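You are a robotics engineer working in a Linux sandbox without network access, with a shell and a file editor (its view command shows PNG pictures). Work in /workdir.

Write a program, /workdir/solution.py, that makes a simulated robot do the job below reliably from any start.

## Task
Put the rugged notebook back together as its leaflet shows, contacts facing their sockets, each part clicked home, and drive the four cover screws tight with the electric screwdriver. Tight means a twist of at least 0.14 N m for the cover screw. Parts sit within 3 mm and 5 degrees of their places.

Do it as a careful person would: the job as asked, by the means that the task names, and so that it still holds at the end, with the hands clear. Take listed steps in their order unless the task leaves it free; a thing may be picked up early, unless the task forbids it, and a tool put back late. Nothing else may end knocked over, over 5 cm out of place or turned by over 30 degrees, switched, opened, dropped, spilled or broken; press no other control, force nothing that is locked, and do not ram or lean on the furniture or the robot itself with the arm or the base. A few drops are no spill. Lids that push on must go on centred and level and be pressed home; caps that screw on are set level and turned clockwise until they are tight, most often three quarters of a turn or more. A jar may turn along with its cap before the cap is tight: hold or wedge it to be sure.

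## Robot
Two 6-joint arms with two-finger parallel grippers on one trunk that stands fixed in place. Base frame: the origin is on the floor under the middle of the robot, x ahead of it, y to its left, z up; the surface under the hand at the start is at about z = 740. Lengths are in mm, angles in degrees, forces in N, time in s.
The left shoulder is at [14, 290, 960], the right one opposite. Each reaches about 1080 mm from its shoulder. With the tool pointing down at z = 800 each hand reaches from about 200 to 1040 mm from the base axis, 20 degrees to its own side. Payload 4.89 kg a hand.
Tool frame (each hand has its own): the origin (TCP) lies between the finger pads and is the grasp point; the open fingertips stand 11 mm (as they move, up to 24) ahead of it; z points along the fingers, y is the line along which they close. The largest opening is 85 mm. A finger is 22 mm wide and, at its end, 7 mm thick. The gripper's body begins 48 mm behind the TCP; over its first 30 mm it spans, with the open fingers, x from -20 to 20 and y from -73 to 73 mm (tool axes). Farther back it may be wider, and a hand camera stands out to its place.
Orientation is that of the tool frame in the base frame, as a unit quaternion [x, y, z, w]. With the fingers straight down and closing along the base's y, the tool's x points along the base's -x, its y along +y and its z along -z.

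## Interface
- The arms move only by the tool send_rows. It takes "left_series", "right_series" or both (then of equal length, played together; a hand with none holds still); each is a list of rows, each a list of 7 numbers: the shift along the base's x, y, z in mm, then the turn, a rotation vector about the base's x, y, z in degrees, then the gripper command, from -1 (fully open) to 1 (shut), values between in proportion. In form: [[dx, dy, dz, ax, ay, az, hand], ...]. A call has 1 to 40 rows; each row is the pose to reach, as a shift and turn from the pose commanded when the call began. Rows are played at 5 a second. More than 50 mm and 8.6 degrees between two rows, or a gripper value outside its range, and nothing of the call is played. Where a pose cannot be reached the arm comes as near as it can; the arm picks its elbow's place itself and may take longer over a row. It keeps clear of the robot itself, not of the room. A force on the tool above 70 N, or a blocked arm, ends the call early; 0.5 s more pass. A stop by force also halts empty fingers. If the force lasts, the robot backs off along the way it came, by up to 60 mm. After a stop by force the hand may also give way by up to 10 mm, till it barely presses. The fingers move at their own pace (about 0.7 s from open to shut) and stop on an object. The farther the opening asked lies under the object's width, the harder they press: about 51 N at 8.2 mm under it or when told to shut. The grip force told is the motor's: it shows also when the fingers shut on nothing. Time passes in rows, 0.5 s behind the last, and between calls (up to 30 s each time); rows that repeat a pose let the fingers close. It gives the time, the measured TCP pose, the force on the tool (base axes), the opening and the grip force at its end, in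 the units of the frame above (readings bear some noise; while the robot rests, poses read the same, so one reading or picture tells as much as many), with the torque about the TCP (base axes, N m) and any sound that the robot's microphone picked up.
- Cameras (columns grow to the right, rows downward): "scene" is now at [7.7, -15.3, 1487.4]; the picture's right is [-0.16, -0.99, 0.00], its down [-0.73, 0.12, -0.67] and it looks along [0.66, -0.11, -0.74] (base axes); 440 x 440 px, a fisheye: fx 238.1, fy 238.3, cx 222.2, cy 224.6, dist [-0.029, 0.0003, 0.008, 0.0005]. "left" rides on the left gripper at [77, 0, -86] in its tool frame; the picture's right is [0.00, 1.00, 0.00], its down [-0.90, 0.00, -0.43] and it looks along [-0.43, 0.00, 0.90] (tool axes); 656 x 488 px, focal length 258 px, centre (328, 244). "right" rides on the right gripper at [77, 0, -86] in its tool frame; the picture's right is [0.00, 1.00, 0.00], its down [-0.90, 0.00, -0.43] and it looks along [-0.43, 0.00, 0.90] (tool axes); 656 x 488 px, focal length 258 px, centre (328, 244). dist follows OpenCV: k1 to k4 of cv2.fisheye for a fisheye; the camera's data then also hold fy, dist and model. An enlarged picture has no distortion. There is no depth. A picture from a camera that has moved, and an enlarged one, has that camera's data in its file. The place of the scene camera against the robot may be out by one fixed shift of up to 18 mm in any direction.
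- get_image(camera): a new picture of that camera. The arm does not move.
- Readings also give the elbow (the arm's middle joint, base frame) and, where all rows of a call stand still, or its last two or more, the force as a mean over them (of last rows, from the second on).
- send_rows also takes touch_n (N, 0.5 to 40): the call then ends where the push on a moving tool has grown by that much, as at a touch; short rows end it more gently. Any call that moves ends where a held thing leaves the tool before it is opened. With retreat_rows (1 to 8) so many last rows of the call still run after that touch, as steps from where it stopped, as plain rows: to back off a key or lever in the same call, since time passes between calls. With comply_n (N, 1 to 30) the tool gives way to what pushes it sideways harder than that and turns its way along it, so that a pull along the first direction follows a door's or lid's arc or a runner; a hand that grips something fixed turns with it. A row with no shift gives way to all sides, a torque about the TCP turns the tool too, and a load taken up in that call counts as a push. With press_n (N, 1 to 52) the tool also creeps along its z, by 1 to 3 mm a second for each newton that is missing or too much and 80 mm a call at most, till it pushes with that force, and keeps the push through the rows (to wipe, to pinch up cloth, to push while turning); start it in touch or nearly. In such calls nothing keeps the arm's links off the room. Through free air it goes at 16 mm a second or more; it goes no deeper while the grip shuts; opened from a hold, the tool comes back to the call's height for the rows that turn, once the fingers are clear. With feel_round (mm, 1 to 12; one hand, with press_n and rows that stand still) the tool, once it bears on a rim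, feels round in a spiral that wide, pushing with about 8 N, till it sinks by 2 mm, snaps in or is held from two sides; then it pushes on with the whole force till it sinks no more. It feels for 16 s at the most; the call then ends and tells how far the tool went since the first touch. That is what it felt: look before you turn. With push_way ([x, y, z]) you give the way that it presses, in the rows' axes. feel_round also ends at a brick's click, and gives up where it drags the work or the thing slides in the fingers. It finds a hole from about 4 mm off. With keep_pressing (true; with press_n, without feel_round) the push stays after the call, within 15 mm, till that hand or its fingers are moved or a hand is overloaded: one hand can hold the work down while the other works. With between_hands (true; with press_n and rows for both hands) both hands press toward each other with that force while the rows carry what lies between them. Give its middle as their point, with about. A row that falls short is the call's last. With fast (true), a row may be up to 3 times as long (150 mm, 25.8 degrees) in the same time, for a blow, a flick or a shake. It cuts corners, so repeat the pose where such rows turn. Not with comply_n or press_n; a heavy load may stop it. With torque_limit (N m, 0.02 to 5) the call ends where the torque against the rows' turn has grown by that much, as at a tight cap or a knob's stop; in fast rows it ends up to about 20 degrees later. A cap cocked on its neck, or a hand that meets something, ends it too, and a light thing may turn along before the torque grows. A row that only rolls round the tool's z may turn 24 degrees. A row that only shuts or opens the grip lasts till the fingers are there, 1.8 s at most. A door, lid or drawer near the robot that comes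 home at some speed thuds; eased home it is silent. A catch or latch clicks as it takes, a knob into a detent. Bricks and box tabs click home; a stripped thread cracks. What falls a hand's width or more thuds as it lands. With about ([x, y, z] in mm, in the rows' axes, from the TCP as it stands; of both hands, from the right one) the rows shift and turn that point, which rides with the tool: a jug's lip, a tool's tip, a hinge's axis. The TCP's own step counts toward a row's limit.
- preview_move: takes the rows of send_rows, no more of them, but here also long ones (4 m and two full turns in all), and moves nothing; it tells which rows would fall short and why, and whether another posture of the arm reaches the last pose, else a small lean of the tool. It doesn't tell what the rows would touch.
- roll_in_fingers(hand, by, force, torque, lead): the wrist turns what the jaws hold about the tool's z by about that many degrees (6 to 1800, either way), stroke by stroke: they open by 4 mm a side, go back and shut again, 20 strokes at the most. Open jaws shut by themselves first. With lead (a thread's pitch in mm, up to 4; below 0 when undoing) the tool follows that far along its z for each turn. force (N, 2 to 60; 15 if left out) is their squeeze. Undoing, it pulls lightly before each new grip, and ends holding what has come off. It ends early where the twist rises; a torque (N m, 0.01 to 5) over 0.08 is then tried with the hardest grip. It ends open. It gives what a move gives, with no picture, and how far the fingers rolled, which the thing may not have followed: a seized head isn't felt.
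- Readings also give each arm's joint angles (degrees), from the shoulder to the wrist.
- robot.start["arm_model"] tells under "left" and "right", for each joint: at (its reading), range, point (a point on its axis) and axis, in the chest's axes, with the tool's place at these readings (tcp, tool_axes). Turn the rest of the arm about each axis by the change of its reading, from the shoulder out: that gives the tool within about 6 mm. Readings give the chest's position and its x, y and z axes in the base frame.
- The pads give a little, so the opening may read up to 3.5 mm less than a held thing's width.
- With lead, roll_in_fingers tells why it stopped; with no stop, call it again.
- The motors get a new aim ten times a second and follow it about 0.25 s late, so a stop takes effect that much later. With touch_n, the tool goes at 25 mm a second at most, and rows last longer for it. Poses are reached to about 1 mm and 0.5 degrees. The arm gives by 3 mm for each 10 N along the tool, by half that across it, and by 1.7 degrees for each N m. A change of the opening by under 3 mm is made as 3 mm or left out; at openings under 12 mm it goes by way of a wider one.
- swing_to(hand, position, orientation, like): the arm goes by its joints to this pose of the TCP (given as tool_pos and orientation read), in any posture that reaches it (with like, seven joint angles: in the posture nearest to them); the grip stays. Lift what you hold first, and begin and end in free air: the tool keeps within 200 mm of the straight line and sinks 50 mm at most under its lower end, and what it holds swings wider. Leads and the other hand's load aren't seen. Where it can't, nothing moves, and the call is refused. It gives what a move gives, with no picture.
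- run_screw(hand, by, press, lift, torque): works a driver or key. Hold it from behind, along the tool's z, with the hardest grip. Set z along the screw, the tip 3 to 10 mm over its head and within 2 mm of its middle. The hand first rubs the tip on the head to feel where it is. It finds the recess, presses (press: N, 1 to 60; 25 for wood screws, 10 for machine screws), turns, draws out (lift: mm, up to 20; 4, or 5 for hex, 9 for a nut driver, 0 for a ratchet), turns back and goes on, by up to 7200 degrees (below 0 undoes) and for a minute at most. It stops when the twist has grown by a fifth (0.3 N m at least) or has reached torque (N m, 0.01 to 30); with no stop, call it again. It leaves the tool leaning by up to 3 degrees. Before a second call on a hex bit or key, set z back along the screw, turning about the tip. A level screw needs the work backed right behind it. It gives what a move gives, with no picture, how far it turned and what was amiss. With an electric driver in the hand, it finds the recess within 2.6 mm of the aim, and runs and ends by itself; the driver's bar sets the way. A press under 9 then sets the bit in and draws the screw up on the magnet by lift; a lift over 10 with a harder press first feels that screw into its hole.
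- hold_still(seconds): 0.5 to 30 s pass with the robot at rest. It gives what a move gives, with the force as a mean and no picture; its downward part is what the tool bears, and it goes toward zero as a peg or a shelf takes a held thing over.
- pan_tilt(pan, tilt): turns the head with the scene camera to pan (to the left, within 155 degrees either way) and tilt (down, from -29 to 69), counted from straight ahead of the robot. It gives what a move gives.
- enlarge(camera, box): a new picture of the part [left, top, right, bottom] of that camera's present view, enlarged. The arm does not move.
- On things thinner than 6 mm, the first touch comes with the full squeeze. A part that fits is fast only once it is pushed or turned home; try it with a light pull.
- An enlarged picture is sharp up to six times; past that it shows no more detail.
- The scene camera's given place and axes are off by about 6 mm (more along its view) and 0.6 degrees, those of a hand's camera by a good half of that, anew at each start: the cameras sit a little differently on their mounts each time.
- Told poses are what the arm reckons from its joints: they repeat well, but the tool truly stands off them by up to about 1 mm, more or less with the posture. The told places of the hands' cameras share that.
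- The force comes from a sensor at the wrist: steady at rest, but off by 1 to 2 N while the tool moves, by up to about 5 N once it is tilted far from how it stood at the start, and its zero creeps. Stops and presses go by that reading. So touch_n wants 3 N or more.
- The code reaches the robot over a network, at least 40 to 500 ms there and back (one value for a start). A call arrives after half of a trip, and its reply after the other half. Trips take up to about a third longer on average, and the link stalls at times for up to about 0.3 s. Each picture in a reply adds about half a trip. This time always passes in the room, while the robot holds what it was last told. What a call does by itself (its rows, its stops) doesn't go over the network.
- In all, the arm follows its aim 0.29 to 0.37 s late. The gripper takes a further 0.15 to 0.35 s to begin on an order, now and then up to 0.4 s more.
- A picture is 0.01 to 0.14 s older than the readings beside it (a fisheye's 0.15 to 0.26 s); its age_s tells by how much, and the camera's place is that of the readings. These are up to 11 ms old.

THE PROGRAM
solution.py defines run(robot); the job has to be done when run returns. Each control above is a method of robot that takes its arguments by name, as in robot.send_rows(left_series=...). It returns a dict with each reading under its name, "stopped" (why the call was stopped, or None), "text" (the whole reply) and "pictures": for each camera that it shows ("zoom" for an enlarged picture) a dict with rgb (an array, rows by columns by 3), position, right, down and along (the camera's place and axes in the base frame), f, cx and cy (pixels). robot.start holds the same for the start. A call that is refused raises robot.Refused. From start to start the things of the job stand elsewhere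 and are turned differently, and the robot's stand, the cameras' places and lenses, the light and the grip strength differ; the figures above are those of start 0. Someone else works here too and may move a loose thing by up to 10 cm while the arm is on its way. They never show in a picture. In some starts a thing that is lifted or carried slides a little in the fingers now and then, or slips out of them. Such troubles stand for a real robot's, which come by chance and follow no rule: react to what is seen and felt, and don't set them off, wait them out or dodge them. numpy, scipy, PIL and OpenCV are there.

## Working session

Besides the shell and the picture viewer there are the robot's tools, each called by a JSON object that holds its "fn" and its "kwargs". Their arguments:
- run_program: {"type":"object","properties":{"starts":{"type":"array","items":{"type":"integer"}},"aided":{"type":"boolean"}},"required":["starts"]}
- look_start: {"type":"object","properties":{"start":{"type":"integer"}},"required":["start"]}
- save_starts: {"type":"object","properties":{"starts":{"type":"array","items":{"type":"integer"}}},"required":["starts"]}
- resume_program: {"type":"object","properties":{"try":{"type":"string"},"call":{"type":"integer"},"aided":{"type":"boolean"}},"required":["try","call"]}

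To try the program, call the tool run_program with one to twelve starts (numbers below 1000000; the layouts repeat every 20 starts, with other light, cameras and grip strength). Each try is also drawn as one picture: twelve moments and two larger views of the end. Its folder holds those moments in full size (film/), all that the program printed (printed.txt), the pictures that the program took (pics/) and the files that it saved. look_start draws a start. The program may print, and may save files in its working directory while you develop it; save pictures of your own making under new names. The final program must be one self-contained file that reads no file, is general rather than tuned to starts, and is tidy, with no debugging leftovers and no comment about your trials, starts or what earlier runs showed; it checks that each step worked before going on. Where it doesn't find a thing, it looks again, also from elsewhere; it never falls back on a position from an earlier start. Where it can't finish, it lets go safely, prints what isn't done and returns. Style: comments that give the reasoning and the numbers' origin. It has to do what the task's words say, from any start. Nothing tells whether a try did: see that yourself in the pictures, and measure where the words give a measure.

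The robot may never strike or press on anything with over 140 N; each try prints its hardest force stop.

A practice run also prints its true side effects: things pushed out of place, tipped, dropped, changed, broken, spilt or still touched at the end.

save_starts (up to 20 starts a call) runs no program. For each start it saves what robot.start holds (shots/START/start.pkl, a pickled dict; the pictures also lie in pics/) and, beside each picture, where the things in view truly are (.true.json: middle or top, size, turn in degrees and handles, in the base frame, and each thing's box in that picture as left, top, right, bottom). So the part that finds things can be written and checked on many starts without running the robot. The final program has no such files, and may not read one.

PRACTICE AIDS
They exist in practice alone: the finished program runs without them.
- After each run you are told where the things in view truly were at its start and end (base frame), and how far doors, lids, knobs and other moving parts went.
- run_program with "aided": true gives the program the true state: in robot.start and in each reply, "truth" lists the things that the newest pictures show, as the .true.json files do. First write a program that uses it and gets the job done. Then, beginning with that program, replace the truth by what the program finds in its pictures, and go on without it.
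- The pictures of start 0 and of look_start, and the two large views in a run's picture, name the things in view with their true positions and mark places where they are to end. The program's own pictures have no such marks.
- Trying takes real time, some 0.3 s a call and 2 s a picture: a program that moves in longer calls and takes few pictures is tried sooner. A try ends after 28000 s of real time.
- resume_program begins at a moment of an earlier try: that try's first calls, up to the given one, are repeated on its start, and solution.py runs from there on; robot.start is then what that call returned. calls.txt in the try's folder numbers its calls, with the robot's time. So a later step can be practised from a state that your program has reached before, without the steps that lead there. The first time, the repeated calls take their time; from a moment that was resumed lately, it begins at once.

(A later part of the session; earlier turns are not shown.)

{"fn": "run_program", "kwargs": {"starts": [112,113,114,115,116,117,118,119,120,121,122,123]}}

```text
start 112: the program ran to its end; ended at 637 s after 288 calls; force stops 0; side effects: none; picture: runs/056_start112/film.png
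truly, at the start (base frame, mm): short memory module middle [832.0, 208.0, 756.0], turned -97.0 degrees; tabbed hard disk middle [845.0, 306.0, 749.0], turned -92.0 degrees; flat battery pack middle [587.0, 380.0, 748.0], turned -93.0 degrees; modular optical drive middle [704.0, 271.0, 771.0], turned -176.0 degrees; vented base cover middle [655.0, -326.0, 747.0], turned -82.0 degrees; cover screw middle [942.0, -230.0, 752.0], turned -95.0 degrees; cover screw middle [940.0, -260.0, 752.0], turned -95.0 degrees; cover screw middle [938.0, -290.0, 752.0], turned -95.0 degrees; electric cross screwdriver middle [909.0, -97.0, 899.0], turned -97.0 degrees; rugged notebook middle [690.0, -20.0, 765.0], turned -90.0 degrees; foam rib middle [832.0, 208.0, 747.0], turned -97.0 degrees; blue screw stand middle [941.0, -245.0, 745.0], turned -95.0 degrees; tool block middle [910.0, -97.0, 775.0], turned -97.0 degrees; cooler fan middle [640.0, 505.0, 748.0], turned -90.0 degrees; yellow power plug middle [895.0, -545.0, 745.0], turned -90.0 degrees; yellow power lead middle [790.0, -605.0, 743.0]
truly, at the end (base frame, mm): short memory module middle [638.0, -29.0, 766.0], turned -90.0 degrees; tabbed hard disk middle [640.0, -117.0, 767.0], turned -90.0 degrees; flat battery pack middle [746.0, -87.0, 766.0], turned -90.0 degrees; modular optical drive middle [691.0, 87.0, 772.0], turned -180.0 degrees; vented base cover middle [690.0, -86.0, 784.0], turned -90.0 degrees; cover screw middle [592.0, -169.0, 776.0], turned 154.0 degrees; cover screw middle [788.0, -169.0, 776.0], turned -93.0 degrees; cover screw middle [788.0, -3.0, 776.0], turned -111.0 degrees; cover screw middle [592.0, -3.0, 776.0], turned -98.0 degrees; stick holder middle [570.0, 560.0, 747.0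], turned -90.0 degrees; processor middle [580.0, 660.0, 755.0], turned -90.0 degrees; processor rest middle [580.0, 660.0, 746.0], turned -90.0 degrees; thumb nut middle [650.0, 600.0, 755.0], turned -90.0 degrees; cooler fan middle [640.0, 505.0, 748.0], turned -90.0 degrees
truly, parts that move: way bar (green end pushed in: it drives in; red: o slides from -5 (shut) to 5 (open) mm: 5 at the start, 5 to 5 on the way, 5 at the end; electric cross screwdriver shaft turns from 0 (shut) to 360 (open) degrees: 0 at the start, 0 to 0 on the way, 0 at the end
The notebook is back together.

start 113: the program ran to its end; ended at 589 s after 282 calls; force stops 0; side effects: none; picture: runs/056_start113/film.png
truly, at the start (base frame, mm): short memory module middle [792.0, 99.0, 756.0], turned -70.0 degrees; tabbed hard disk middle [784.0, 276.0, 749.0], turned 74.0 degrees; flat battery pack middle [478.0, 222.0, 748.0], turned -79.0 degrees; modular optical drive middle [618.0, 229.0, 771.0], turned -180.0 degrees; vented base cover middle [542.0, -389.0, 747.0], turned -86.0 degrees; cover screw middle [747.0, -327.0, 752.0], turned -87.0 degrees; cover screw middle [749.0, -357.0, 752.0], turned -87.0 degrees; cover screw middle [750.0, -387.0, 752.0], turned -87.0 degrees; cover screw middle [752.0, -417.0, 752.0], turned -87.0 degrees; rugged notebook middle [590.0, -70.0, 765.0], turned -90.0 degrees; electric cross screwdriver middle [799.0, -165.0, 899.0], turned -72.0 degrees; blue screw stand middle [749.0, -372.0, 745.0], turned -87.0 degrees; yellow power lead middle [690.0, -655.0, 743.0]; way bar (green end pushed in: it drives in; red: o middle [794.0, -167.0, 848.0], slid to 5.0 (shut -5.0, open 5.0); yellow power plug middle [795.0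, -595.0, 745.0], turned -90.0 degrees; foam rib middle [792.0, 99.0, 747.0], turned -70.0 degrees
truly, at the end (base frame, mm): short memory module middle [538.0, -78.0, 766.0], turned -90.0 degrees; tabbed hard disk middle [540.0, -166.0, 767.0], turned -90.0 degrees; flat battery pack middle [646.0, -136.0, 766.0], turned -90.0 degrees; modular optical drive middle [591.0, 37.0, 772.0], turned 180.0 degrees; vented base cover middle [590.0, -135.0, 784.0], turned -90.0 degrees; cover screw middle [492.0, -218.0, 776.0], turned -87.0 degrees; cover screw middle [688.0, -218.0, 776.0], turned -87.0 degrees; cover screw middle [688.0, -52.0, 776.0], turned -100.0 degrees; cover screw middle [492.0, -52.0, 776.0], turned -86.0 degrees; processor middle [480.0, 610.0, 755.0], turned -90.0 degrees; stick holder middle [470.0, 510.0, 747.0], turned -90.0 degrees; processor rest middle [480.0, 610.0, 746.0], turned -90.0 degrees; cooler fan middle [540.0, 455.0, 748.0], turned -90.0 degrees; long memory module middle [680.0, 572.0, 765.0], turned -90.0 degrees; long memory module middle [680.0, 546.0, 765.0], turned -90.0 degrees; long memory module middle [680.0, 598.0, 765.0], turned -90.0 degrees
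truly, parts that move: way bar (green end pushed in: it drives in; red: o slides from -5 (shut) to 5 (open) mm: 5 at the start, 5 to 5 on the way, 5 at the end; electric cross screwdriver shaft turns from 0 (shut) to 360 (open) degrees: 0 at the start, -8735.2 to 0 on the way, -8735.2 at the end
The notebook is back together.

start 114: the program ran to its end; ended at 679 s after 293 calls; force stops 0; side effects: none; picture: runs/056_start114/film.png
truly, at the start (base frame, mm): short memory module middle [770.0, 257.0, 756.0], turned -69.0 degrees; tabbed hard disk middle [780.0, 415.0, 749.0], turned 148.0 degrees; flat battery pack middle [488.0, 333.0, 748.0], turned 85.0 degrees; modular optical drive middle [605.0, 382.0, 771.0], turned 180.0 degrees; vented base cover middle [556.0, -225.0, 747.0], turned -93.0 degrees; cover screw middle [768.0, -150.0, 752.0], turned -59.0 degrees; cover screw middle [783.0, -175.0, 752.0], turned -59.0 degrees; cover screw middle [798.0, -201.0, 752.0], turned -59.0 degrees; cover screw middle [814.0, -227.0, 752.0], turned -59.0 degrees; yellow power plug middle [795.0, -445.0, 745.0], turned -90.0 degrees; yellow power lead middle [690.0, -505.0, 743.0]; blue screw stand middle [791.0, -188.0, 745.0], turned -59.0 degrees; yellow power plug middle [795.0, -565.0, 745.0], turned -90.0 degrees; rugged notebook middle [590.0, 80.0, 765.0], turned -90.0 degrees; electric cross screwdriver middle [773.0, -14.0, 899.0], turned -83.0 degrees; blue data plug middle [794.0, -615.0, 745.0], turned -90.0 degrees
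truly, at the end (base frame, mm): short memory module middle [538.0, 72.0, 766.0], turned -90.0 degrees; tabbed hard disk middle [539.0, -16.0, 767.0], turned -90.0 degrees; flat battery pack middle [645.0, 14.0, 766.0], turned -90.0 degrees; modular optical drive middle [591.0, 188.0, 772.0], turned 180.0 degrees; vented base cover middle [589.0, 15.0, 784.0], turned -90.0 degrees; boot stick middle [470.0, 660.0, 767.0], turned -90.0 degrees; stick holder middle [470.0, 660.0, 747.0], turned -90.0 degrees; cooler fan middle [540.0, 605.0, 748.0], turned -90.0 degrees; thumb nut middle [550.0, 700.0, 755.0], turned -90.0 degrees; processor middle [480.0, 760.0, 755.0], turned -90.0 degrees; processor rest middle [480.0, 760.0, 746.0], turned -90.0 degrees; heat sink middle [680.0, 605.0, 760.0], turned -90.0 degrees; foam block middle [605.0, 385.0, 749.0], turned -90.0 degrees; long memory module middle [680.0, 696.0, 765.0], turned -90.0 degrees; yellow power lead middle [690.0, -505.0, 743.0]; long memory module middle [680.0, 722.0, 765.0], turned -90.0 degrees
truly, parts that move: electric cross screwdriver shaft turns from 0 (shut) to 360 (open) degrees: 0 at the start, -8887.1 to 0 on the way, -8887.1 at the end; way bar (green end pushed in: it drives in; red: o slides from -5 (shut) to 5 (open) mm: 5 at the start, 5 to 5 on the way, 5 at the end
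The notebook is back together.

start 115: the program ran to its end; ended at 622 s after 316 calls; force stops 0; side effects: none; picture: runs/056_start115/film.png
truly, at the start (base frame, mm): short memory module middle [698.0, 218.0, 756.0], turned -96.0 degrees; tabbed hard disk middle [691.0, 352.0, 749.0], turned -116.0 degrees; flat battery pack middle [444.0, 255.0, 748.0], turned -92.0 degrees; modular optical drive middle [555.0, 282.0, 771.0], turned 180.0 degrees; vented base cover middle [505.0, -321.0, 747.0], turned -94.0 degrees; cover screw middle [729.0, -206.0, 752.0], turned -94.0 degrees; cover screw middle [727.0, -236.0, 752.0], turned -94.0 degrees; cover screw middle [725.0, -266.0, 752.0], turned -94.0 degrees; electric cross screwdriver middle [713.0, 7.0, 899.0], turned -91.0 degrees; foam rib middle [698.0, 218.0, 747.0], turned -96.0 degrees; way bar (green end pushed in: it drives in; red: o middle [709.0, 7.0, 848.0], slid to 5.0 (shut -5.0, open 5.0); electric cross screwdriver shaft middle [714.0, 7.0, 795.0], turned to 0.0 degrees (shut 0.0, open 360.0); blue screw stand middle [726.0, -251.0, 745.0], turned -94.0 degrees; rugged notebook middle [540.0, -20.0, 765.0], turned -90.0 degrees; tool block middle [715.0, 7.0, 775.0], turned -91.0 degrees; leaflet middle [877.0, 167.0, 873.0], turned -92.0 degrees
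truly, at the end (base frame, mm): short memory module middle [488.0, -28.0, 766.0], turned -90.0 degrees; tabbed hard disk middle [490.0, -116.0, 767.0], turned -90.0 degrees; flat battery pack middle [596.0, -86.0, 766.0], turned -90.0 degrees; modular optical drive middle [541.0, 88.0, 772.0], turned 180.0 degrees; vented base cover middle [540.0, -85.0, 784.0], turned -90.0 degrees; cover screw middle [442.0, -2.0, 776.0], turned -95.0 degrees; cover screw middle [638.0, -2.0, 776.0], turned -95.0 degrees; cover screw middle [638.0, -168.0, 776.0], turned -95.0 degrees; cover screw middle [442.0, -168.0, 776.0], turned -111.0 degrees; boot stick middle [420.0, 560.0, 767.0], turned -90.0 degrees; thumb nut middle [500.0, 600.0, 755.0], turned -90.0 degrees; stick holder middle [420.0, 560.0, 747.0], turned -90.0 degrees; processor middle [430.0, 660.0, 755.0], turned -90.0 degrees; cooler fan middle [490.0, 505.0, 748.0], turned -90.0 degrees; processor rest middle [430.0, 660.0, 746.0], turned -90.0 degrees; long memory module middle [630.0, 596.0, 765.0], turned -90.0 degrees
truly, parts that move: way bar (green end pushed in: it drives in; red: o slides from -5 (shut) to 5 (open) mm: 5 at the start, 5 to 5 on the way, 5 at the end; electric cross screwdriver shaft turns from 0 (shut) to 360 (open) degrees: 0 at the start, -8668.4 to 0 on the way, -8668.4 at the end
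Trouble in fitting the battery: the fingers came down on something beside the battery.
Trouble in fitting the battery: the fingers came down on something beside the battery.
The notebook is back together.

start 116: the program ran to its end; ended at 572 s after 284 calls; force stops 0; side effects: none; picture: runs/056_start116/film.png
truly, at the start (base frame, mm): short memory module middle [820.0, 288.0, 756.0], turned -84.0 degrees; tabbed hard disk middle [803.0, 445.0, 749.0], turned 39.0 degrees; flat battery pack middle [517.0, 369.0, 748.0], turned 76.0 degrees; modular optical drive middle [652.0, 347.0, 771.0], turned 172.0 degrees; vented base cover middle [611.0, -254.0, 747.0], turned -105.0 degrees; cover screw middle [813.0, -139.0, 752.0], turned -81.0 degrees; cover screw middle [818.0, -169.0, 752.0], turned -81.0 degrees; cover screw middle [823.0, -198.0, 752.0], turned -81.0 degrees; cover screw middle [827.0, -228.0, 752.0], turned -81.0 degrees; rugged notebook middle [640.0, 80.0, 765.0], turned -90.0 degrees; foam rib middle [820.0, 288.0, 747.0], turned -84.0 degrees; blue screw stand middle [820.0, -183.0, 745.0], turned -81.0 degrees; electric cross screwdriver middle [852.0, -20.0, 899.0], turned -71.0 degrees; yellow power lead middle [740.0, -505.0, 743.0]; cooler fan middle [590.0, 605.0, 748.0], turned -90.0 degrees; way bar (green end pushed in: it drives in; red: o middle [847.0, -22.0, 848.0], slid to 5.0 (shut -5.0, open 5.0)
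truly, at the end (base frame, mm): short memory module middle [588.0, 71.0, 766.0], turned -90.0 degrees; tabbed hard disk middle [590.0, -17.0, 767.0], turned -90.0 degrees; flat battery pack middle [696.0, 13.0, 766.0], turned -90.0 degrees; modular optical drive middle [641.0, 187.0, 772.0], turned 180.0 degrees; vented base cover middle [640.0, 14.0, 784.0], turned -90.0 degrees; cover screw middle [542.0, 97.0, 776.0], turned -80.0 degrees; cover screw middle [542.0, -69.0, 776.0], turned -78.0 degrees; cover screw middle [738.0, -69.0, 776.0], turned -79.0 degrees; cover screw middle [738.0, 97.0, 776.0], turned -80.0 degrees; boot stick middle [520.0, 660.0, 767.0], turned -90.0 degrees; stick holder middle [520.0, 660.0, 747.0], turned -90.0 degrees; cooler fan middle [590.0, 605.0, 748.0], turned -90.0 degrees; thumb nut middle [600.0, 700.0, 755.0], turned -90.0 degrees; processor middle [530.0, 760.0, 755.0], turned -90.0 degrees; processor rest middle [530.0, 760.0, 746.0], turned -90.0 degrees; thumb nut middle [600.0, 755.0, 755.0], turned -90.0 degrees
truly, parts that move: way bar (green end pushed in: it drives in; red: o slides from -5 (shut) to 5 (open) mm: 5 at the start, 5 to 5 on the way, 5 at the end; electric cross screwdriver shaft turns from 0 (shut) to 360 (open) degrees: 0 at the start, -8725.5 to 0 on the way, -8725.5 at the end
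The notebook is back together.

start 117: the program ran to its end; ended at 561 s after 279 calls; force stops 0; side effects: none; picture: runs/056_start117/film.png
truly, at the start (base frame, mm): short memory module middle [773.0, 136.0, 756.0], turned -102.0 degrees; tabbed hard disk middle [762.0, 331.0, 749.0], turned -95.0 degrees; flat battery pack middle [460.0, 241.0, 748.0], turned -97.0 degrees; modular optical drive middle [616.0, 222.0, 771.0], turned 178.0 degrees; vented base cover middle [541.0, -387.0, 747.0], turned -88.0 degrees; cover screw middle [695.0, -283.0, 752.0], turned -77.0 degrees; cover screw middle [702.0, -312.0, 752.0], turned -77.0 degrees; cover screw middle [709.0, -341.0, 752.0], turned -77.0 degrees; cover screw middle [715.0, -371.0, 752.0], turned -77.0 degrees; electric cross screwdriver middle [798.0, -174.0, 899.0], turned -79.0 degrees; blue screw stand middle [705.0, -327.0, 745.0], turned -77.0 degrees; way bar (green end pushed in: it drives in; red: o middle [794.0, -175.0, 848.0], slid to 5.0 (shut -5.0, open 5.0); rugged notebook middle [590.0, -70.0, 765.0], turned -90.0 degrees; electric cross screwdriver shaft middle [799.0, -174.0, 795.0], turned to 0.0 degrees (shut 0.0, open 360.0); tool block middle [800.0, -174.0, 775.0], turned -79.0 degrees; foam rib middle [773.0, 136.0, 747.0], turned -102.0 degrees
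truly, at the end (base frame, mm): short memory module middle [538.0, -78.0, 766.0], turned -90.0 degrees; tabbed hard disk middle [539.0, -166.0, 767.0], turned -90.0 degrees; flat battery pack middle [645.0, -137.0, 766.0], turned -90.0 degrees; modular optical drive middle [591.0, 37.0, 772.0], turned 180.0 degrees; vented base cover middle [589.0, -135.0, 784.0], turned -90.0 degrees; cover screw middle [688.0, -53.0, 776.0], turned -95.0 degrees; cover screw middle [687.0, -219.0, 776.0], turned -94.0 degrees; cover screw middle [491.0, -218.0, 776.0], turned -76.0 degrees; cover screw middle [492.0, -52.0, 776.0], turned -92.0 degrees; processor middle [480.0, 610.0, 755.0], turned -90.0 degrees; stick holder middle [470.0, 510.0, 747.0], turned -90.0 degrees; processor rest middle [480.0, 610.0, 746.0], turned -90.0 degrees; cooler fan middle [540.0, 455.0, 748.0], turned -90.0 degrees; long memory module middle [680.0, 572.0, 765.0], turned -90.0 degrees; long memory module middle [680.0, 546.0, 765.0], turned -90.0 degrees; long memory module middle [680.0, 598.0, 765.0], turned -90.0 degrees
truly, parts that move: way bar (green end pushed in: it drives in; red: o slides from -5 (shut) to 5 (open) mm: 5 at the start, 5 to 5 on the way, 5 at the end; electric cross screwdriver shaft turns from 0 (shut) to 360 (open) degrees: 0 at the start, -8903.9 to 0 on the way, -8903.9 at the end
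The notebook is back together.

start 118: the program ran to its end; ended at 63 s after 82 calls; force stops 0; side effects: none; picture: runs/056_start118/film.png
truly, at the start (base frame, mm): short memory module middle [887.0, 90.0, 756.0], turned -97.0 degrees; tabbed hard disk middle [863.0, -39.0, 749.0], turned 92.0 degrees; flat battery pack middle [568.0, 158.0, 748.0], turned -74.0 degrees; modular optical drive middle [706.0, 149.0, 771.0], turned 174.0 degrees; vented base cover middle [689.0, -432.0, 747.0], turned -177.0 degrees; cover screw middle [878.0, -366.0, 752.0], turned -90.0 degrees; cover screw middle [877.0, -396.0, 752.0], turned -90.0 degrees; cover screw middle [877.0, -426.0, 752.0], turned -90.0 degrees; foam block middle [707.0, 152.0, 749.0], turned -96.0 degrees; rugged notebook middle [690.0, -120.0, 765.0], turned -90.0 degrees; foam rib middle [887.0, 90.0, 747.0], turned -97.0 degrees; cooler fan middle [640.0, 405.0, 748.0], turned -90.0 degrees
truly, at the end (base frame, mm): short memory module middle [887.0, 90.0, 756.0], turned -97.0 degrees; tabbed hard disk middle [863.0, -39.0, 749.0], turned 92.0 degrees; flat battery pack middle [568.0, 158.0, 748.0], turned -74.0 degrees; modular optical drive middle [706.0, 149.0, 771.0], turned 174.0 degrees; vented base cover middle [689.0, -432.0, 747.0], turned -177.0 degrees; cover screw middle [878.0, -336.0, 752.0], turned -90.0 degrees; cover screw middle [878.0, -366.0, 752.0], turned -90.0 degrees; cover screw middle [877.0, -396.0, 752.0], turned -90.0 degrees; cover screw middle [877.0, -426.0, 752.0], turned -90.0 degrees; boot stick middle [570.0, 460.0, 767.0], turned -90.0 degrees; processor middle [580.0, 560.0, 755.0], turned -90.0 degrees; processor rest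 middle [580.0, 560.0, 746.0], turned -90.0 degrees; stick holder middle [570.0, 460.0, 747.0], turned -90.0 degrees; thumb nut middle [650.0, 555.0, 755.0], turned -90.0 degrees; thumb nut middle [650.0, 500.0, 755.0], turned -90.0 degrees; cooler fan middle [640.0, 405.0, 748.0], turned -90.0 degrees
Trouble in finding the notebook and the screwdriver: the notebook or the screwdriver is not in sight.
Trouble in finding the notebook and the screwdriver: the notebook or the screwdriver is not in sight.
Trouble in finding the notebook and the screwdriver: the notebook or the screwdriver is not in sight.
Trouble in finding the notebook and the screwdriver: the notebook or the screwdriver is not in sight.
Trouble in finding the notebook and the screwdriver: the notebook or the screwdriver is not in sight.
Trouble in finding the notebook and the screwdriver: the notebook or the screwdriver is not in sight.
Trouble in finding the notebook and the screwdriver: the notebook or the screwdriver is not in sight.
Trouble in finding the notebook and the screwdriver: the notebook or the screwdriver is not in sight.
Not done: finding the notebook and the screwdriver; fitting the memory module; fitting the hard disk; fitting the battery; fitting the optical drive; fitting the base cover; setting screw 1 in its hole; setting screw 2 in its hole; setting screw 3 in its hole; setting screw 4 in its hole; driving the screws and putting the screwdriver back.

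start 119: the program ran to its end; ended at 629 s after 316 calls; force stops 0; side effects: none; picture: runs/056_start119/film.png
truly, at the start (base frame, mm): short memory module middle [782.0, 160.0, 756.0], turned -82.0 degrees; tabbed hard disk middle [805.0, 258.0, 749.0], turned -175.0 degrees; flat battery pack middle [532.0, 290.0, 748.0], turned -88.0 degrees; modular optical drive middle [650.0, 238.0, 771.0], turned 174.0 degrees; vented base cover middle [586.0, -382.0, 747.0], turned -101.0 degrees; electric cross screwdriver middle [875.0, -161.0, 899.0], turned -82.0 degrees; rugged notebook middle [640.0, -70.0, 765.0], turned -90.0 degrees; way bar (green end pushed in: it drives in; red: o middle [870.0, -162.0, 848.0], slid to 5.0 (shut -5.0, open 5.0); blue screw stand middle [877.0, -296.0, 745.0], turned -62.0 degrees; foam rib middle [782.0, 160.0, 747.0], turned -82.0 degrees; yellow power lead middle [740.0, -655.0, 743.0]; yellow power plug middle [845.0, -595.0, 745.0], turned -90.0 degrees; tool block middle [876.0, -161.0, 775.0], turned -82.0 degrees; cooler fan middle [590.0, 455.0, 748.0], turned -90.0 degrees; boot stick middle [520.0, 510.0, 767.0], turned -90.0 degrees
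truly, at the end (base frame, mm): short memory module middle [588.0, -78.0, 766.0], turned -90.0 degrees; tabbed hard disk middle [590.0, -166.0, 767.0], turned -90.0 degrees; flat battery pack middle [696.0, -136.0, 766.0], turned -90.0 degrees; modular optical drive middle [641.0, 38.0, 772.0], turned 180.0 degrees; vented base cover middle [640.0, -135.0, 784.0], turned -90.0 degrees; cover screw middle [542.0, -218.0, 776.0], turned -176.0 degrees; cover screw middle [542.0, -52.0, 776.0], turned -63.0 degrees; boot stick middle [520.0, 510.0, 767.0], turned -90.0 degrees; processor middle [530.0, 610.0, 755.0], turned -90.0 degrees; stick holder middle [520.0, 510.0, 747.0], turned -90.0 degrees; processor rest middle [530.0, 610.0, 746.0], turned -90.0 degrees; thumb nut middle [600.0, 550.0, 755.0], turned -90.0 degrees; thumb nut middle [600.0, 605.0, 755.0], turned -90.0 degrees; cooler fan middle [590.0, 455.0, 748.0], turned -90.0 degrees; long memory module middle [730.0, 572.0, 765.0], turned -90.0 degrees; long memory module middle [730.0, 546.0, 765.0], turned -90.0 degrees
truly, parts that move: way bar (green end pushed in: it drives in; red: o slides from -5 (shut) to 5 (open) mm: 5 at the start, 5 to 5 on the way, 5 at the end; electric cross screwdriver shaft turns from 0 (shut) to 360 (open) degrees: 0 at the start, 0 to 0 on the way, 0 at the end
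Trouble in setting screw 1 in its hole: the screw slipped in the fingers.
The notebook is back together.

start 120: the program ran to its end; ended at 608 s after 278 calls; force stops 1, the hardest at 70 N; side effects: none; picture: runs/056_start120/film.png
truly, at the start (base frame, mm): short memory module middle [841.0, 93.0, 756.0], turned -94.0 degrees; tabbed hard disk middle [832.0, 223.0, 749.0], turned -82.0 degrees; flat battery pack middle [549.0, 237.0, 748.0], turned -91.0 degrees; modular optical drive middle [686.0, 190.0, 771.0], turned 160.0 degrees; vented base cover middle [641.0, -426.0, 747.0], turned -86.0 degrees; foam block middle [687.0, 192.0, 749.0], turned -110.0 degrees; rugged notebook middle [690.0, -120.0, 765.0], turned -90.0 degrees; electric cross screwdriver middle [875.0, -170.0, 899.0], turned -88.0 degrees; way bar (green end pushed in: it drives in; red: o middle [871.0, -171.0, 848.0], slid to 5.0 (shut -5.0, open 5.0); foam rib middle [841.0, 93.0, 747.0], turned -94.0 degrees
truly, at the end (base frame, mm): short memory module middle [637.0, -128.0, 766.0], turned -90.0 degrees; tabbed hard disk middle [639.0, -216.0, 767.0], turned -90.0 degrees; flat battery pack middle [745.0, -186.0, 766.0], turned -90.0 degrees; modular optical drive middle [691.0, -12.0, 772.0], turned 180.0 degrees; vented base cover middle [689.0, -185.0, 784.0], turned -90.0 degrees; cover screw middle [591.0, -101.0, 776.0], turned -83.0 degrees; boot stick middle [570.0, 460.0, 767.0], turned -90.0 degrees; processor middle [580.0, 560.0, 755.0], turned -90.0 degrees; processor rest middle [580.0, 560.0, 746.0], turned -90.0 degrees; stick holder middle [570.0, 460.0, 747.0], turned -90.0 degrees; thumb nut middle [650.0, 555.0, 755.0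], turned -90.0 degrees; thumb nut middle [650.0, 500.0, 755.0], turned -90.0 degrees; cooler fan middle [640.0, 405.0, 748.0], turned -90.0 degrees
truly, parts that move: way bar (green end pushed in: it drives in; red: o slides from -5 (shut) to 5 (open) mm: 5 at the start, 5 to 5 on the way, 5 at the end; electric cross screwdriver shaft turns from 0 (shut) to 360 (open) degrees: 0 at the start, -8751.2 to 0 on the way, -8751.2 at the end
The notebook is back together.

start 121: the program ran to its end; ended at 890 s after 457 calls; force stops 0; side effects: none; picture: runs/056_start121/film.png
truly, at the start (base frame, mm): short memory module middle [793.0, 285.0, 756.0], turned -75.0 degrees; tabbed hard disk middle [745.0, 421.0, 749.0], turned -95.0 degrees; flat battery pack middle [489.0, 392.0, 748.0], turned -83.0 degrees; modular optical drive middle [618.0, 421.0, 771.0], turned -179.0 degrees; vented base cover middle [536.0, -219.0, 747.0], turned -91.0 degrees; cover screw middle [682.0, -291.0, 752.0], turned -90.0 degrees; blue screw stand middle [681.0, -246.0, 745.0], turned -90.0 degrees; electric cross screwdriver middle [790.0, 90.0, 899.0], turned -79.0 degrees; foam rib middle [793.0, 285.0, 747.0], turned -75.0 degrees; way bar (green end pushed in: it drives in; red: o middle [786.0, 89.0, 848.0], slid to 5.0 (shut -5.0, open 5.0); leaflet middle [953.0, 291.0, 873.0], turned -90.0 degrees; heat sink middle [680.0, 605.0, 760.0], turned -90.0 degrees; electric cross screwdriver shaft middle [791.0, 90.0, 795.0], turned to 0.0 degrees (shut 0.0, open 360.0); tool block middle [792.0, 90.0, 775.0], turned -79.0 degrees; yellow power plug middle [795.0, -445.0, 745.0], turned -90.0 degrees; yellow power lead middle [690.0,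 -505.0, 743.0]
truly, at the end (base frame, mm): short memory module middle [538.0, 71.0, 766.0], turned -90.0 degrees; tabbed hard disk middle [540.0, -17.0, 767.0], turned -90.0 degrees; flat battery pack middle [646.0, 13.0, 766.0], turned -90.0 degrees; modular optical drive middle [591.0, 187.0, 772.0], turned -180.0 degrees; vented base cover middle [590.0, 14.0, 784.0], turned -90.0 degrees; stick holder middle [470.0, 660.0, 747.0], turned -90.0 degrees; cooler fan middle [540.0, 605.0, 748.0], turned -90.0 degrees; thumb nut middle [550.0, 700.0, 755.0], turned -90.0 degrees; processor middle [480.0, 760.0, 755.0], turned -90.0 degrees; processor rest middle [480.0, 760.0, 746.0], turned -90.0 degrees; thumb nut middle [550.0, 755.0, 755.0], turned -90.0 degrees; foam block middle [618.0, 424.0, 749.0], turned -89.0 degrees; heat sink middle [680.0, 605.0, 760.0], turned -90.0 degrees; long memory module middle [680.0, 696.0, 765.0], turned -90.0 degrees; yellow power lead middle [690.0, -505.0, 743.0]; long memory module middle [680.0, 722.0, 765.0], turned -90.0 degrees
truly, parts that move: way bar (green end pushed in: it drives in; red: o slides from -5 (shut) to 5 (open) mm: 5 at the start, 5 to 5 on the way, 5 at the end; electric cross screwdriver shaft turns from 0 (shut) to 360 (open) degrees: 0 at the start, -8707.8 to 0 on the way, -8707.8 at the end
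Trouble in fitting the hard disk: the hard disk slipped in the fingers.
Trouble in setting screw 2 in its hole: the screw slipped in the fingers.
Trouble in setting screw 4 in its hole: the screw's hole does not show.
Trouble in setting screw 4 in its hole: the screw slipped in the fingers.
Trouble in setting screw 4 in its hole: the screw's hole does not show.
Trouble in setting screw 4 in its hole: the screw's hole does not show.
The notebook is back together.

start 122: the program ran to its end; ended at 588 s after 282 calls; force stops 0; side effects: none; picture: runs/056_start122/film.png
truly, at the start (base frame, mm): short memory module middle [864.0, 134.0, 756.0], turned -80.0 degrees; tabbed hard disk middle [851.0, 291.0, 749.0], turned -9.0 degrees; flat battery pack middle [588.0, 168.0, 748.0], turned -86.0 degrees; modular optical drive middle [705.0, 182.0, 771.0], turned 180.0 degrees; vented base cover middle [664.0, -412.0, 747.0], turned -91.0 degrees; cover screw middle [813.0, -387.0, 752.0], turned -88.0 degrees; cover screw middle [815.0, -447.0, 752.0], turned -88.0 degrees; blue screw stand middle [814.0, -402.0, 745.0], turned -88.0 degrees; rugged notebook middle [690.0, -120.0, 765.0], turned -90.0 degrees; electric cross screwdriver middle [874.0, -126.0, 899.0], turned -88.0 degrees; yellow power lead middle [790.0, -705.0, 743.0]; way bar (green end pushed in: it drives in; red: o middle [869.0, -126.0, 848.0], slid to 5.0 (shut -5.0, open 5.0); foam rib middle [864.0, 134.0, 747.0], turned -80.0 degrees
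truly, at the end (base frame, mm): short memory module middle [638.0, -127.0, 766.0], turned -90.0 degrees; tabbed hard disk middle [640.0, -215.0, 767.0], turned -90.0 degrees; flat battery pack middle [746.0, -186.0, 766.0], turned -90.0 degrees; modular optical drive middle [691.0, -12.0, 772.0], turned 180.0 degrees; vented base cover middle [690.0, -185.0, 784.0], turned -90.0 degrees; cover screw middle [592.0, -101.0, 776.0], turned -89.0 degrees; cover screw middle [787.0, -268.0, 776.0], turned -85.0 degrees; cover screw middle [591.0, -267.0, 776.0], turned -106.0 degrees; cover screw middle [788.0, -102.0, 776.0], turned -105.0 degrees; boot stick middle [570.0, 460.0, 767.0], turned -90.0 degrees; processor middle [580.0, 560.0, 755.0], turned -90.0 degrees; processor rest middle [580.0, 560.0, 746.0], turned -90.0 degrees; stick holder middle [570.0, 460.0, 747.0], turned -90.0 degrees; thumb nut middle [650.0, 555.0, 755.0], turned -90.0 degrees; thumb nut middle [650.0, 500.0, 755.0], turned -90.0 degrees; cooler fan middle [640.0, 405.0, 748.0], turned -90.0 degrees
truly, parts that move: way bar (green end pushed in: it drives in; red: o slides from -5 (shut) to 5 (open) mm: 5 at the start, 5 to 5 on the way, 5 at the end; electric cross screwdriver shaft turns from 0 (shut) to 360 (open) degrees: 0 at the start, -8753.5 to 0 on the way, -8753.5 at the end
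The notebook is back together.

start 123: the program ran to its end; ended at 555 s after 282 calls; force stops 0; side effects: none; picture: runs/056_start123/film.png
truly, at the start (base frame, mm): short memory module middle [691.0, 83.0, 756.0], turned -108.0 degrees; tabbed hard disk middle [667.0, 307.0, 749.0], turned -165.0 degrees; flat battery pack middle [371.0, 268.0, 748.0], turned 63.0 degrees; modular optical drive middle [505.0, 232.0, 771.0], turned -180.0 degrees; vented base cover middle [448.0, -401.0, 747.0], turned -13.0 degrees; cover screw middle [716.0, -270.0, 752.0], turned -124.0 degrees; cover screw middle [699.0, -295.0, 752.0], turned -124.0 degrees; cover screw middle [682.0, -320.0, 752.0], turned -124.0 degrees; cover screw middle [665.0, -345.0, 752.0], turned -124.0 degrees; electric cross screwdriver middle [682.0, -81.0, 899.0], turned -94.0 degrees; way bar (green end pushed in: it drives in; red: o middle [677.0, -81.0, 848.0], slid to 5.0 (shut -5.0, open 5.0); blue screw stand middle [690.0, -307.0, 745.0], turned -124.0 degrees; electric cross screwdriver shaft middle [682.0, -81.0, 795.0], turned to 0.0 degrees (shut 0.0, open 360.0); rugged notebook middle [490.0, -70.0, 765.0], turned -90.0 degrees; foam rib middle [691.0, 83.0, 747.0], turned -108.0 degrees; tool block middle [683.0, -81.0, 775.0], turned -94.0 degrees
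truly, at the end (base frame, mm): short memory module middle [438.0, -78.0, 766.0], turned -90.0 degrees; tabbed hard disk middle [440.0, -166.0, 767.0], turned -90.0 degrees; flat battery pack middle [546.0, -136.0, 766.0], turned -90.0 degrees; modular optical drive middle [491.0, 38.0, 772.0], turned -180.0 degrees; vented base cover middle [490.0, -135.0, 784.0], turned -90.0 degrees; cover screw middle [392.0, -52.0, 776.0], turned -124.0 degrees; cover screw middle [588.0, -217.0, 776.0], turned -144.0 degrees; cover screw middle [392.0, -218.0, 776.0], turned -123.0 degrees; cover screw middle [588.0, -51.0, 776.0], turned -124.0 degrees; processor middle [380.0, 610.0, 755.0], turned -90.0 degrees; stick holder middle [370.0, 510.0, 747.0], turned -90.0 degrees; processor rest middle [380.0, 610.0, 746.0], turned -90.0 degrees; cooler fan middle [440.0, 455.0, 748.0], turned -90.0 degrees; long memory module middle [580.0, 572.0, 765.0], turned -90.0 degrees; long memory module middle [580.0, 546.0, 765.0], turned -90.0 degrees; long memory module middle [580.0, 598.0, 765.0], turned -90.0 degrees
truly, parts that move: way bar (green end pushed in: it drives in; red: o slides from -5 (shut) to 5 (open) mm: 5 at the start, 5 to 5 on the way, 5 at the end; electric cross screwdriver shaft turns from 0 (shut) to 360 (open) degrees: 0 at the start, -8809.1 to 0 on the way, -8809.1 at the end
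The notebook is back together.
```

```bash
cd /workdir && python3 dev/st.py 056; ls runs/056_start118 runs/056_start118/pics | head -40; head -60 runs/056_start118/log.txt
```

```text
112 END t 636 52/25/38/25/25 5#152:grip s0.91 [0.2, -1.0, -4.9, 0.2, -0.2, 0.2] | 9#242:feel_round z-1]} | 10#284:feel_round z940.0
113 END t 588 38/52/38/10/52 
114 END t 678 52/38/38/25/38 
115 END t 622 52/38/38/25/38 3#90:the fingers came down on something beside the battery. | 3#100:the fingers came down on something beside the battery. | 10#293:grip s0.89 [0.2, 0.1, -4.9, 0.0, -0.2, 0.2]
116 END t 571 52/38/25/38/38 
117 END t 560 52/38/38/10/25 
118 END t 59.  0#12:the notebook or the screwdriver is not in sight. | 0#22:the notebook or the screwdriver is not in sight. | 0#32:the notebook or the screwdriver is not in sight. | 0#42:the notebook or the screwdriver is not in sight. | 0#52:the notebook or the screwdriver is not in sight. | 0#62:the notebook or the screwdriver is not in sight. | 0#72:the notebook or the screwdriver is not in sight. | 0#82:the notebook or the screwdriver is not in sight. | 0#82:finding the notebook and the screwdriver; fitting the memory
119 END t 628 38/25/38/25/38 1#49:grip s0.89 [0.2, 0.5, -3.9, -0.3, -0.4, 0.0] | 3#94:grip s0.84 [0.2, -0.2, -3.3, 0.0, -0.2, -0.1] | 6#181:the screw slipped in the fingers. | 10#294:grip s0.94 [0.6, -0.0, -5.9, -0.2, -0.2, 0.1]
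120 END t 608 38/38/38/10/38 8#220:LIMIT
121 END t 889 38/25/25/25/25 2#69:the hard disk slipped in the fingers. | 7#209:the screw slipped in the fingers. | 9#276:the screw's hole does not show. | 9#305:the screw slipped in the fingers. | 9#357:the screw's hole does not show. | 9#384:the screw's hole does not show. | 9#414:feel_round z-1]} | 10#429:grip s0.94 [0.0, -0.2, -3.3, 0.3, 0.1, -0.2] | 10#452:grip s0.94 [-0.2, -0.2, -2.9, 0.0, 0.3, -0.1]
122 END t 588 52/52/25/25/38 
123 END t 554 52/25/38/25/38 
runs/056_start118:
calls.txt
film
film.png
log.txt
pics
printed.txt
solution.py
state0.pkl
state12.pkl
state22.pkl
state32.pkl
state42.pkl
state52.pkl
state62.pkl
state72.pkl

runs/056_start118/pics:
000_left.json
000_left.png
000_right.json
000_right.png
000_scene.json
000_scene.png
005_scene.json
005_scene.png
006_zoom.json
006_zoom.png
007_zoom.json
007_zoom.png
008_zoom.json
008_zoom.png
009_zoom.json
009_zoom.png
010_zoom.json
010_zoom.png
011_zoom.json
011_zoom.png
012_zoom.json
012_zoom.png
===== 0 finding the notebook and the screwdriver call 0
#1 t1 r pan_tilt {'pan': 0, 'tilt': 50} [517.2 -456.7 1043.5 0.0 0.0 0.1] F [0.0, -0.1, 0.1] w 85.3  
#2 t5 l r12  [429.3 560.1 1050.3 0.0 0.0 0.1] F [0.3, -0.3, -0.1] w 85.3  
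#3 t6 r r4  [430.2 -559.9 1049.6 0.0 -0.1 0.0] F [0.5, 0.0, -0.4] w 85.3  
#4 t6 get_image scene None
#5 t6 enlarge scene [104, 186, 246, 328]
#6 t6 enlarge scene [198, 186, 341, 328]
#7 t6 enlarge scene [27, 189, 163, 325]
#8 t6 enlarge scene [281, 189, 417, 325]
#9 t6 enlarge scene [123, 131, 242, 249]
#10 t6 enlarge scene [203, 131, 321, 249]
#11 t6 enlarge scene [61, 135, 174, 248]
#12 t6 enlarge scene [270, 135, 383, 248]
    search notebook -> Fit(688.3 -190.5 768.9 -0.1 -0.5 -0.6 s0.98 v1.00) 0.3s
    seen_in_survey notebook -> ([688.3 -190.5 768.9 -0.1 -0.5 -0.6]) 2.5s
    seen_in_survey screwdriver -> () 1.2s
!!!!! Trouble in finding the notebook and the screwdriver: the notebook or the screwdriver is not in sight.
===== 0 finding the notebook and the screwdriver call 12
#13 t14 r pan_tilt {'pan': 0, 'tilt': 50} [430.2 -560.0 1049.6 0.0 0.0 0.1] F [0.4, -0.2, -0.3] w 85.3  
#14 t14 get_image scene None
#15 t14 enlarge scene [104, 186, 246, 328]
#16 t14 enlarge scene [198, 186, 341, 328]
#17 t14 enlarge scene [27, 189, 163, 325]
#18 t14 enlarge scene [281, 189, 417, 325]
#19 t14 enlarge scene [123, 131, 242, 249]
#20 t14 enlarge scene [203, 131, 321, 249]
#21 t14 enlarge scene [61, 135, 174, 248]
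#22 t14 enlarge scene [270, 135, 383, 248]
    search notebook -> Fit(688.3 -190.4 768.8 -0.1 -0.5 -0.6 s0.99 v1.00) 0.3s
    seen_in_survey notebook -> ([688.3 -190.4 768.8 -0.1 -0.5 -0.6]) 2.3s
    seen_in_survey screwdriver -> () 1.2s
!!!!! Trouble in finding the notebook and the screwdriver: the notebook or the screwdriver is not in sight.
===== 0 finding the notebook and the screwdriver call 22
#23 t21 r pan_tilt {'pan': 0, 'tilt': 50} [430.2 -560.0 1049.6 0.0 0.0 0.1] F [0.1, -0.3, -0.5] w 85.3  
#24 t21 get_image scene None
#25 t21 enlarge scene [104, 186, 246, 328]
#26 t21 enlarge scene [198, 186, 341, 328]
#27 t21 enlarge scene [27, 189, 163, 325]
#28 t21 enlarge scene [281, 189, 417, 325]
#29 t21 enlarge scene [123, 131, 242, 249]
#30 t21 enlarge scene [203, 131, 321, 249]
#31 t21 enlarge scene [61, 135, 174, 248]
#32 t21 enlarge scene [270, 135, 383, 248]
    search notebook -> Fit(688.3 -190.5 768.9 -0.1 -0.5 -0.6 s0.99 v1.00) 0.3s
    seen_in_survey notebook -> ([688.3 -190.5 768.9 -0.1 -0.5 -0.6]) 2.3s
    seen_in_survey screwdriver -> () 1.2s
!!!!! Trouble in finding the notebook and the screwdriver: the notebook or the screwdriver is not in sight.
===== 0 finding the notebook and the screwdriver call 32
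#33 t29 r pan_tilt {'pan': 0, 'tilt': 50} [430.2 -559.9 1049.6 0.0 0.0 0.1] F [0.4, -0.4, -0.3] w 85.3  
#34 t29 get_image scene None
#35 t29 enlarge scene [104, 186, 246, 328]
#36 t29 enlarge scene [198, 186, 341, 328]
#37 t29 enlarge scene [27, 189, 163, 325]
#38 t29 enlarge scene [281, 189, 417, 325]
#39 t29 enlarge scene [123, 131, 242, 249]
#40 t29 enlarge scene [203, 131, 321, 249]
#41 t29 enlarge scene [61, 135, 174, 248]
#42 t29 enlarge scene [270, 135, 383, 248]
    search notebook -> Fit(688.4 -190.5 768.8 -0.1 -0.5 -0.6 s0.98 v1.00) 0.3s
    seen_in_survey notebook -> ([688.4 -190.5 768.8 -0.1 -0.5 -0.6]) 2.4s
```

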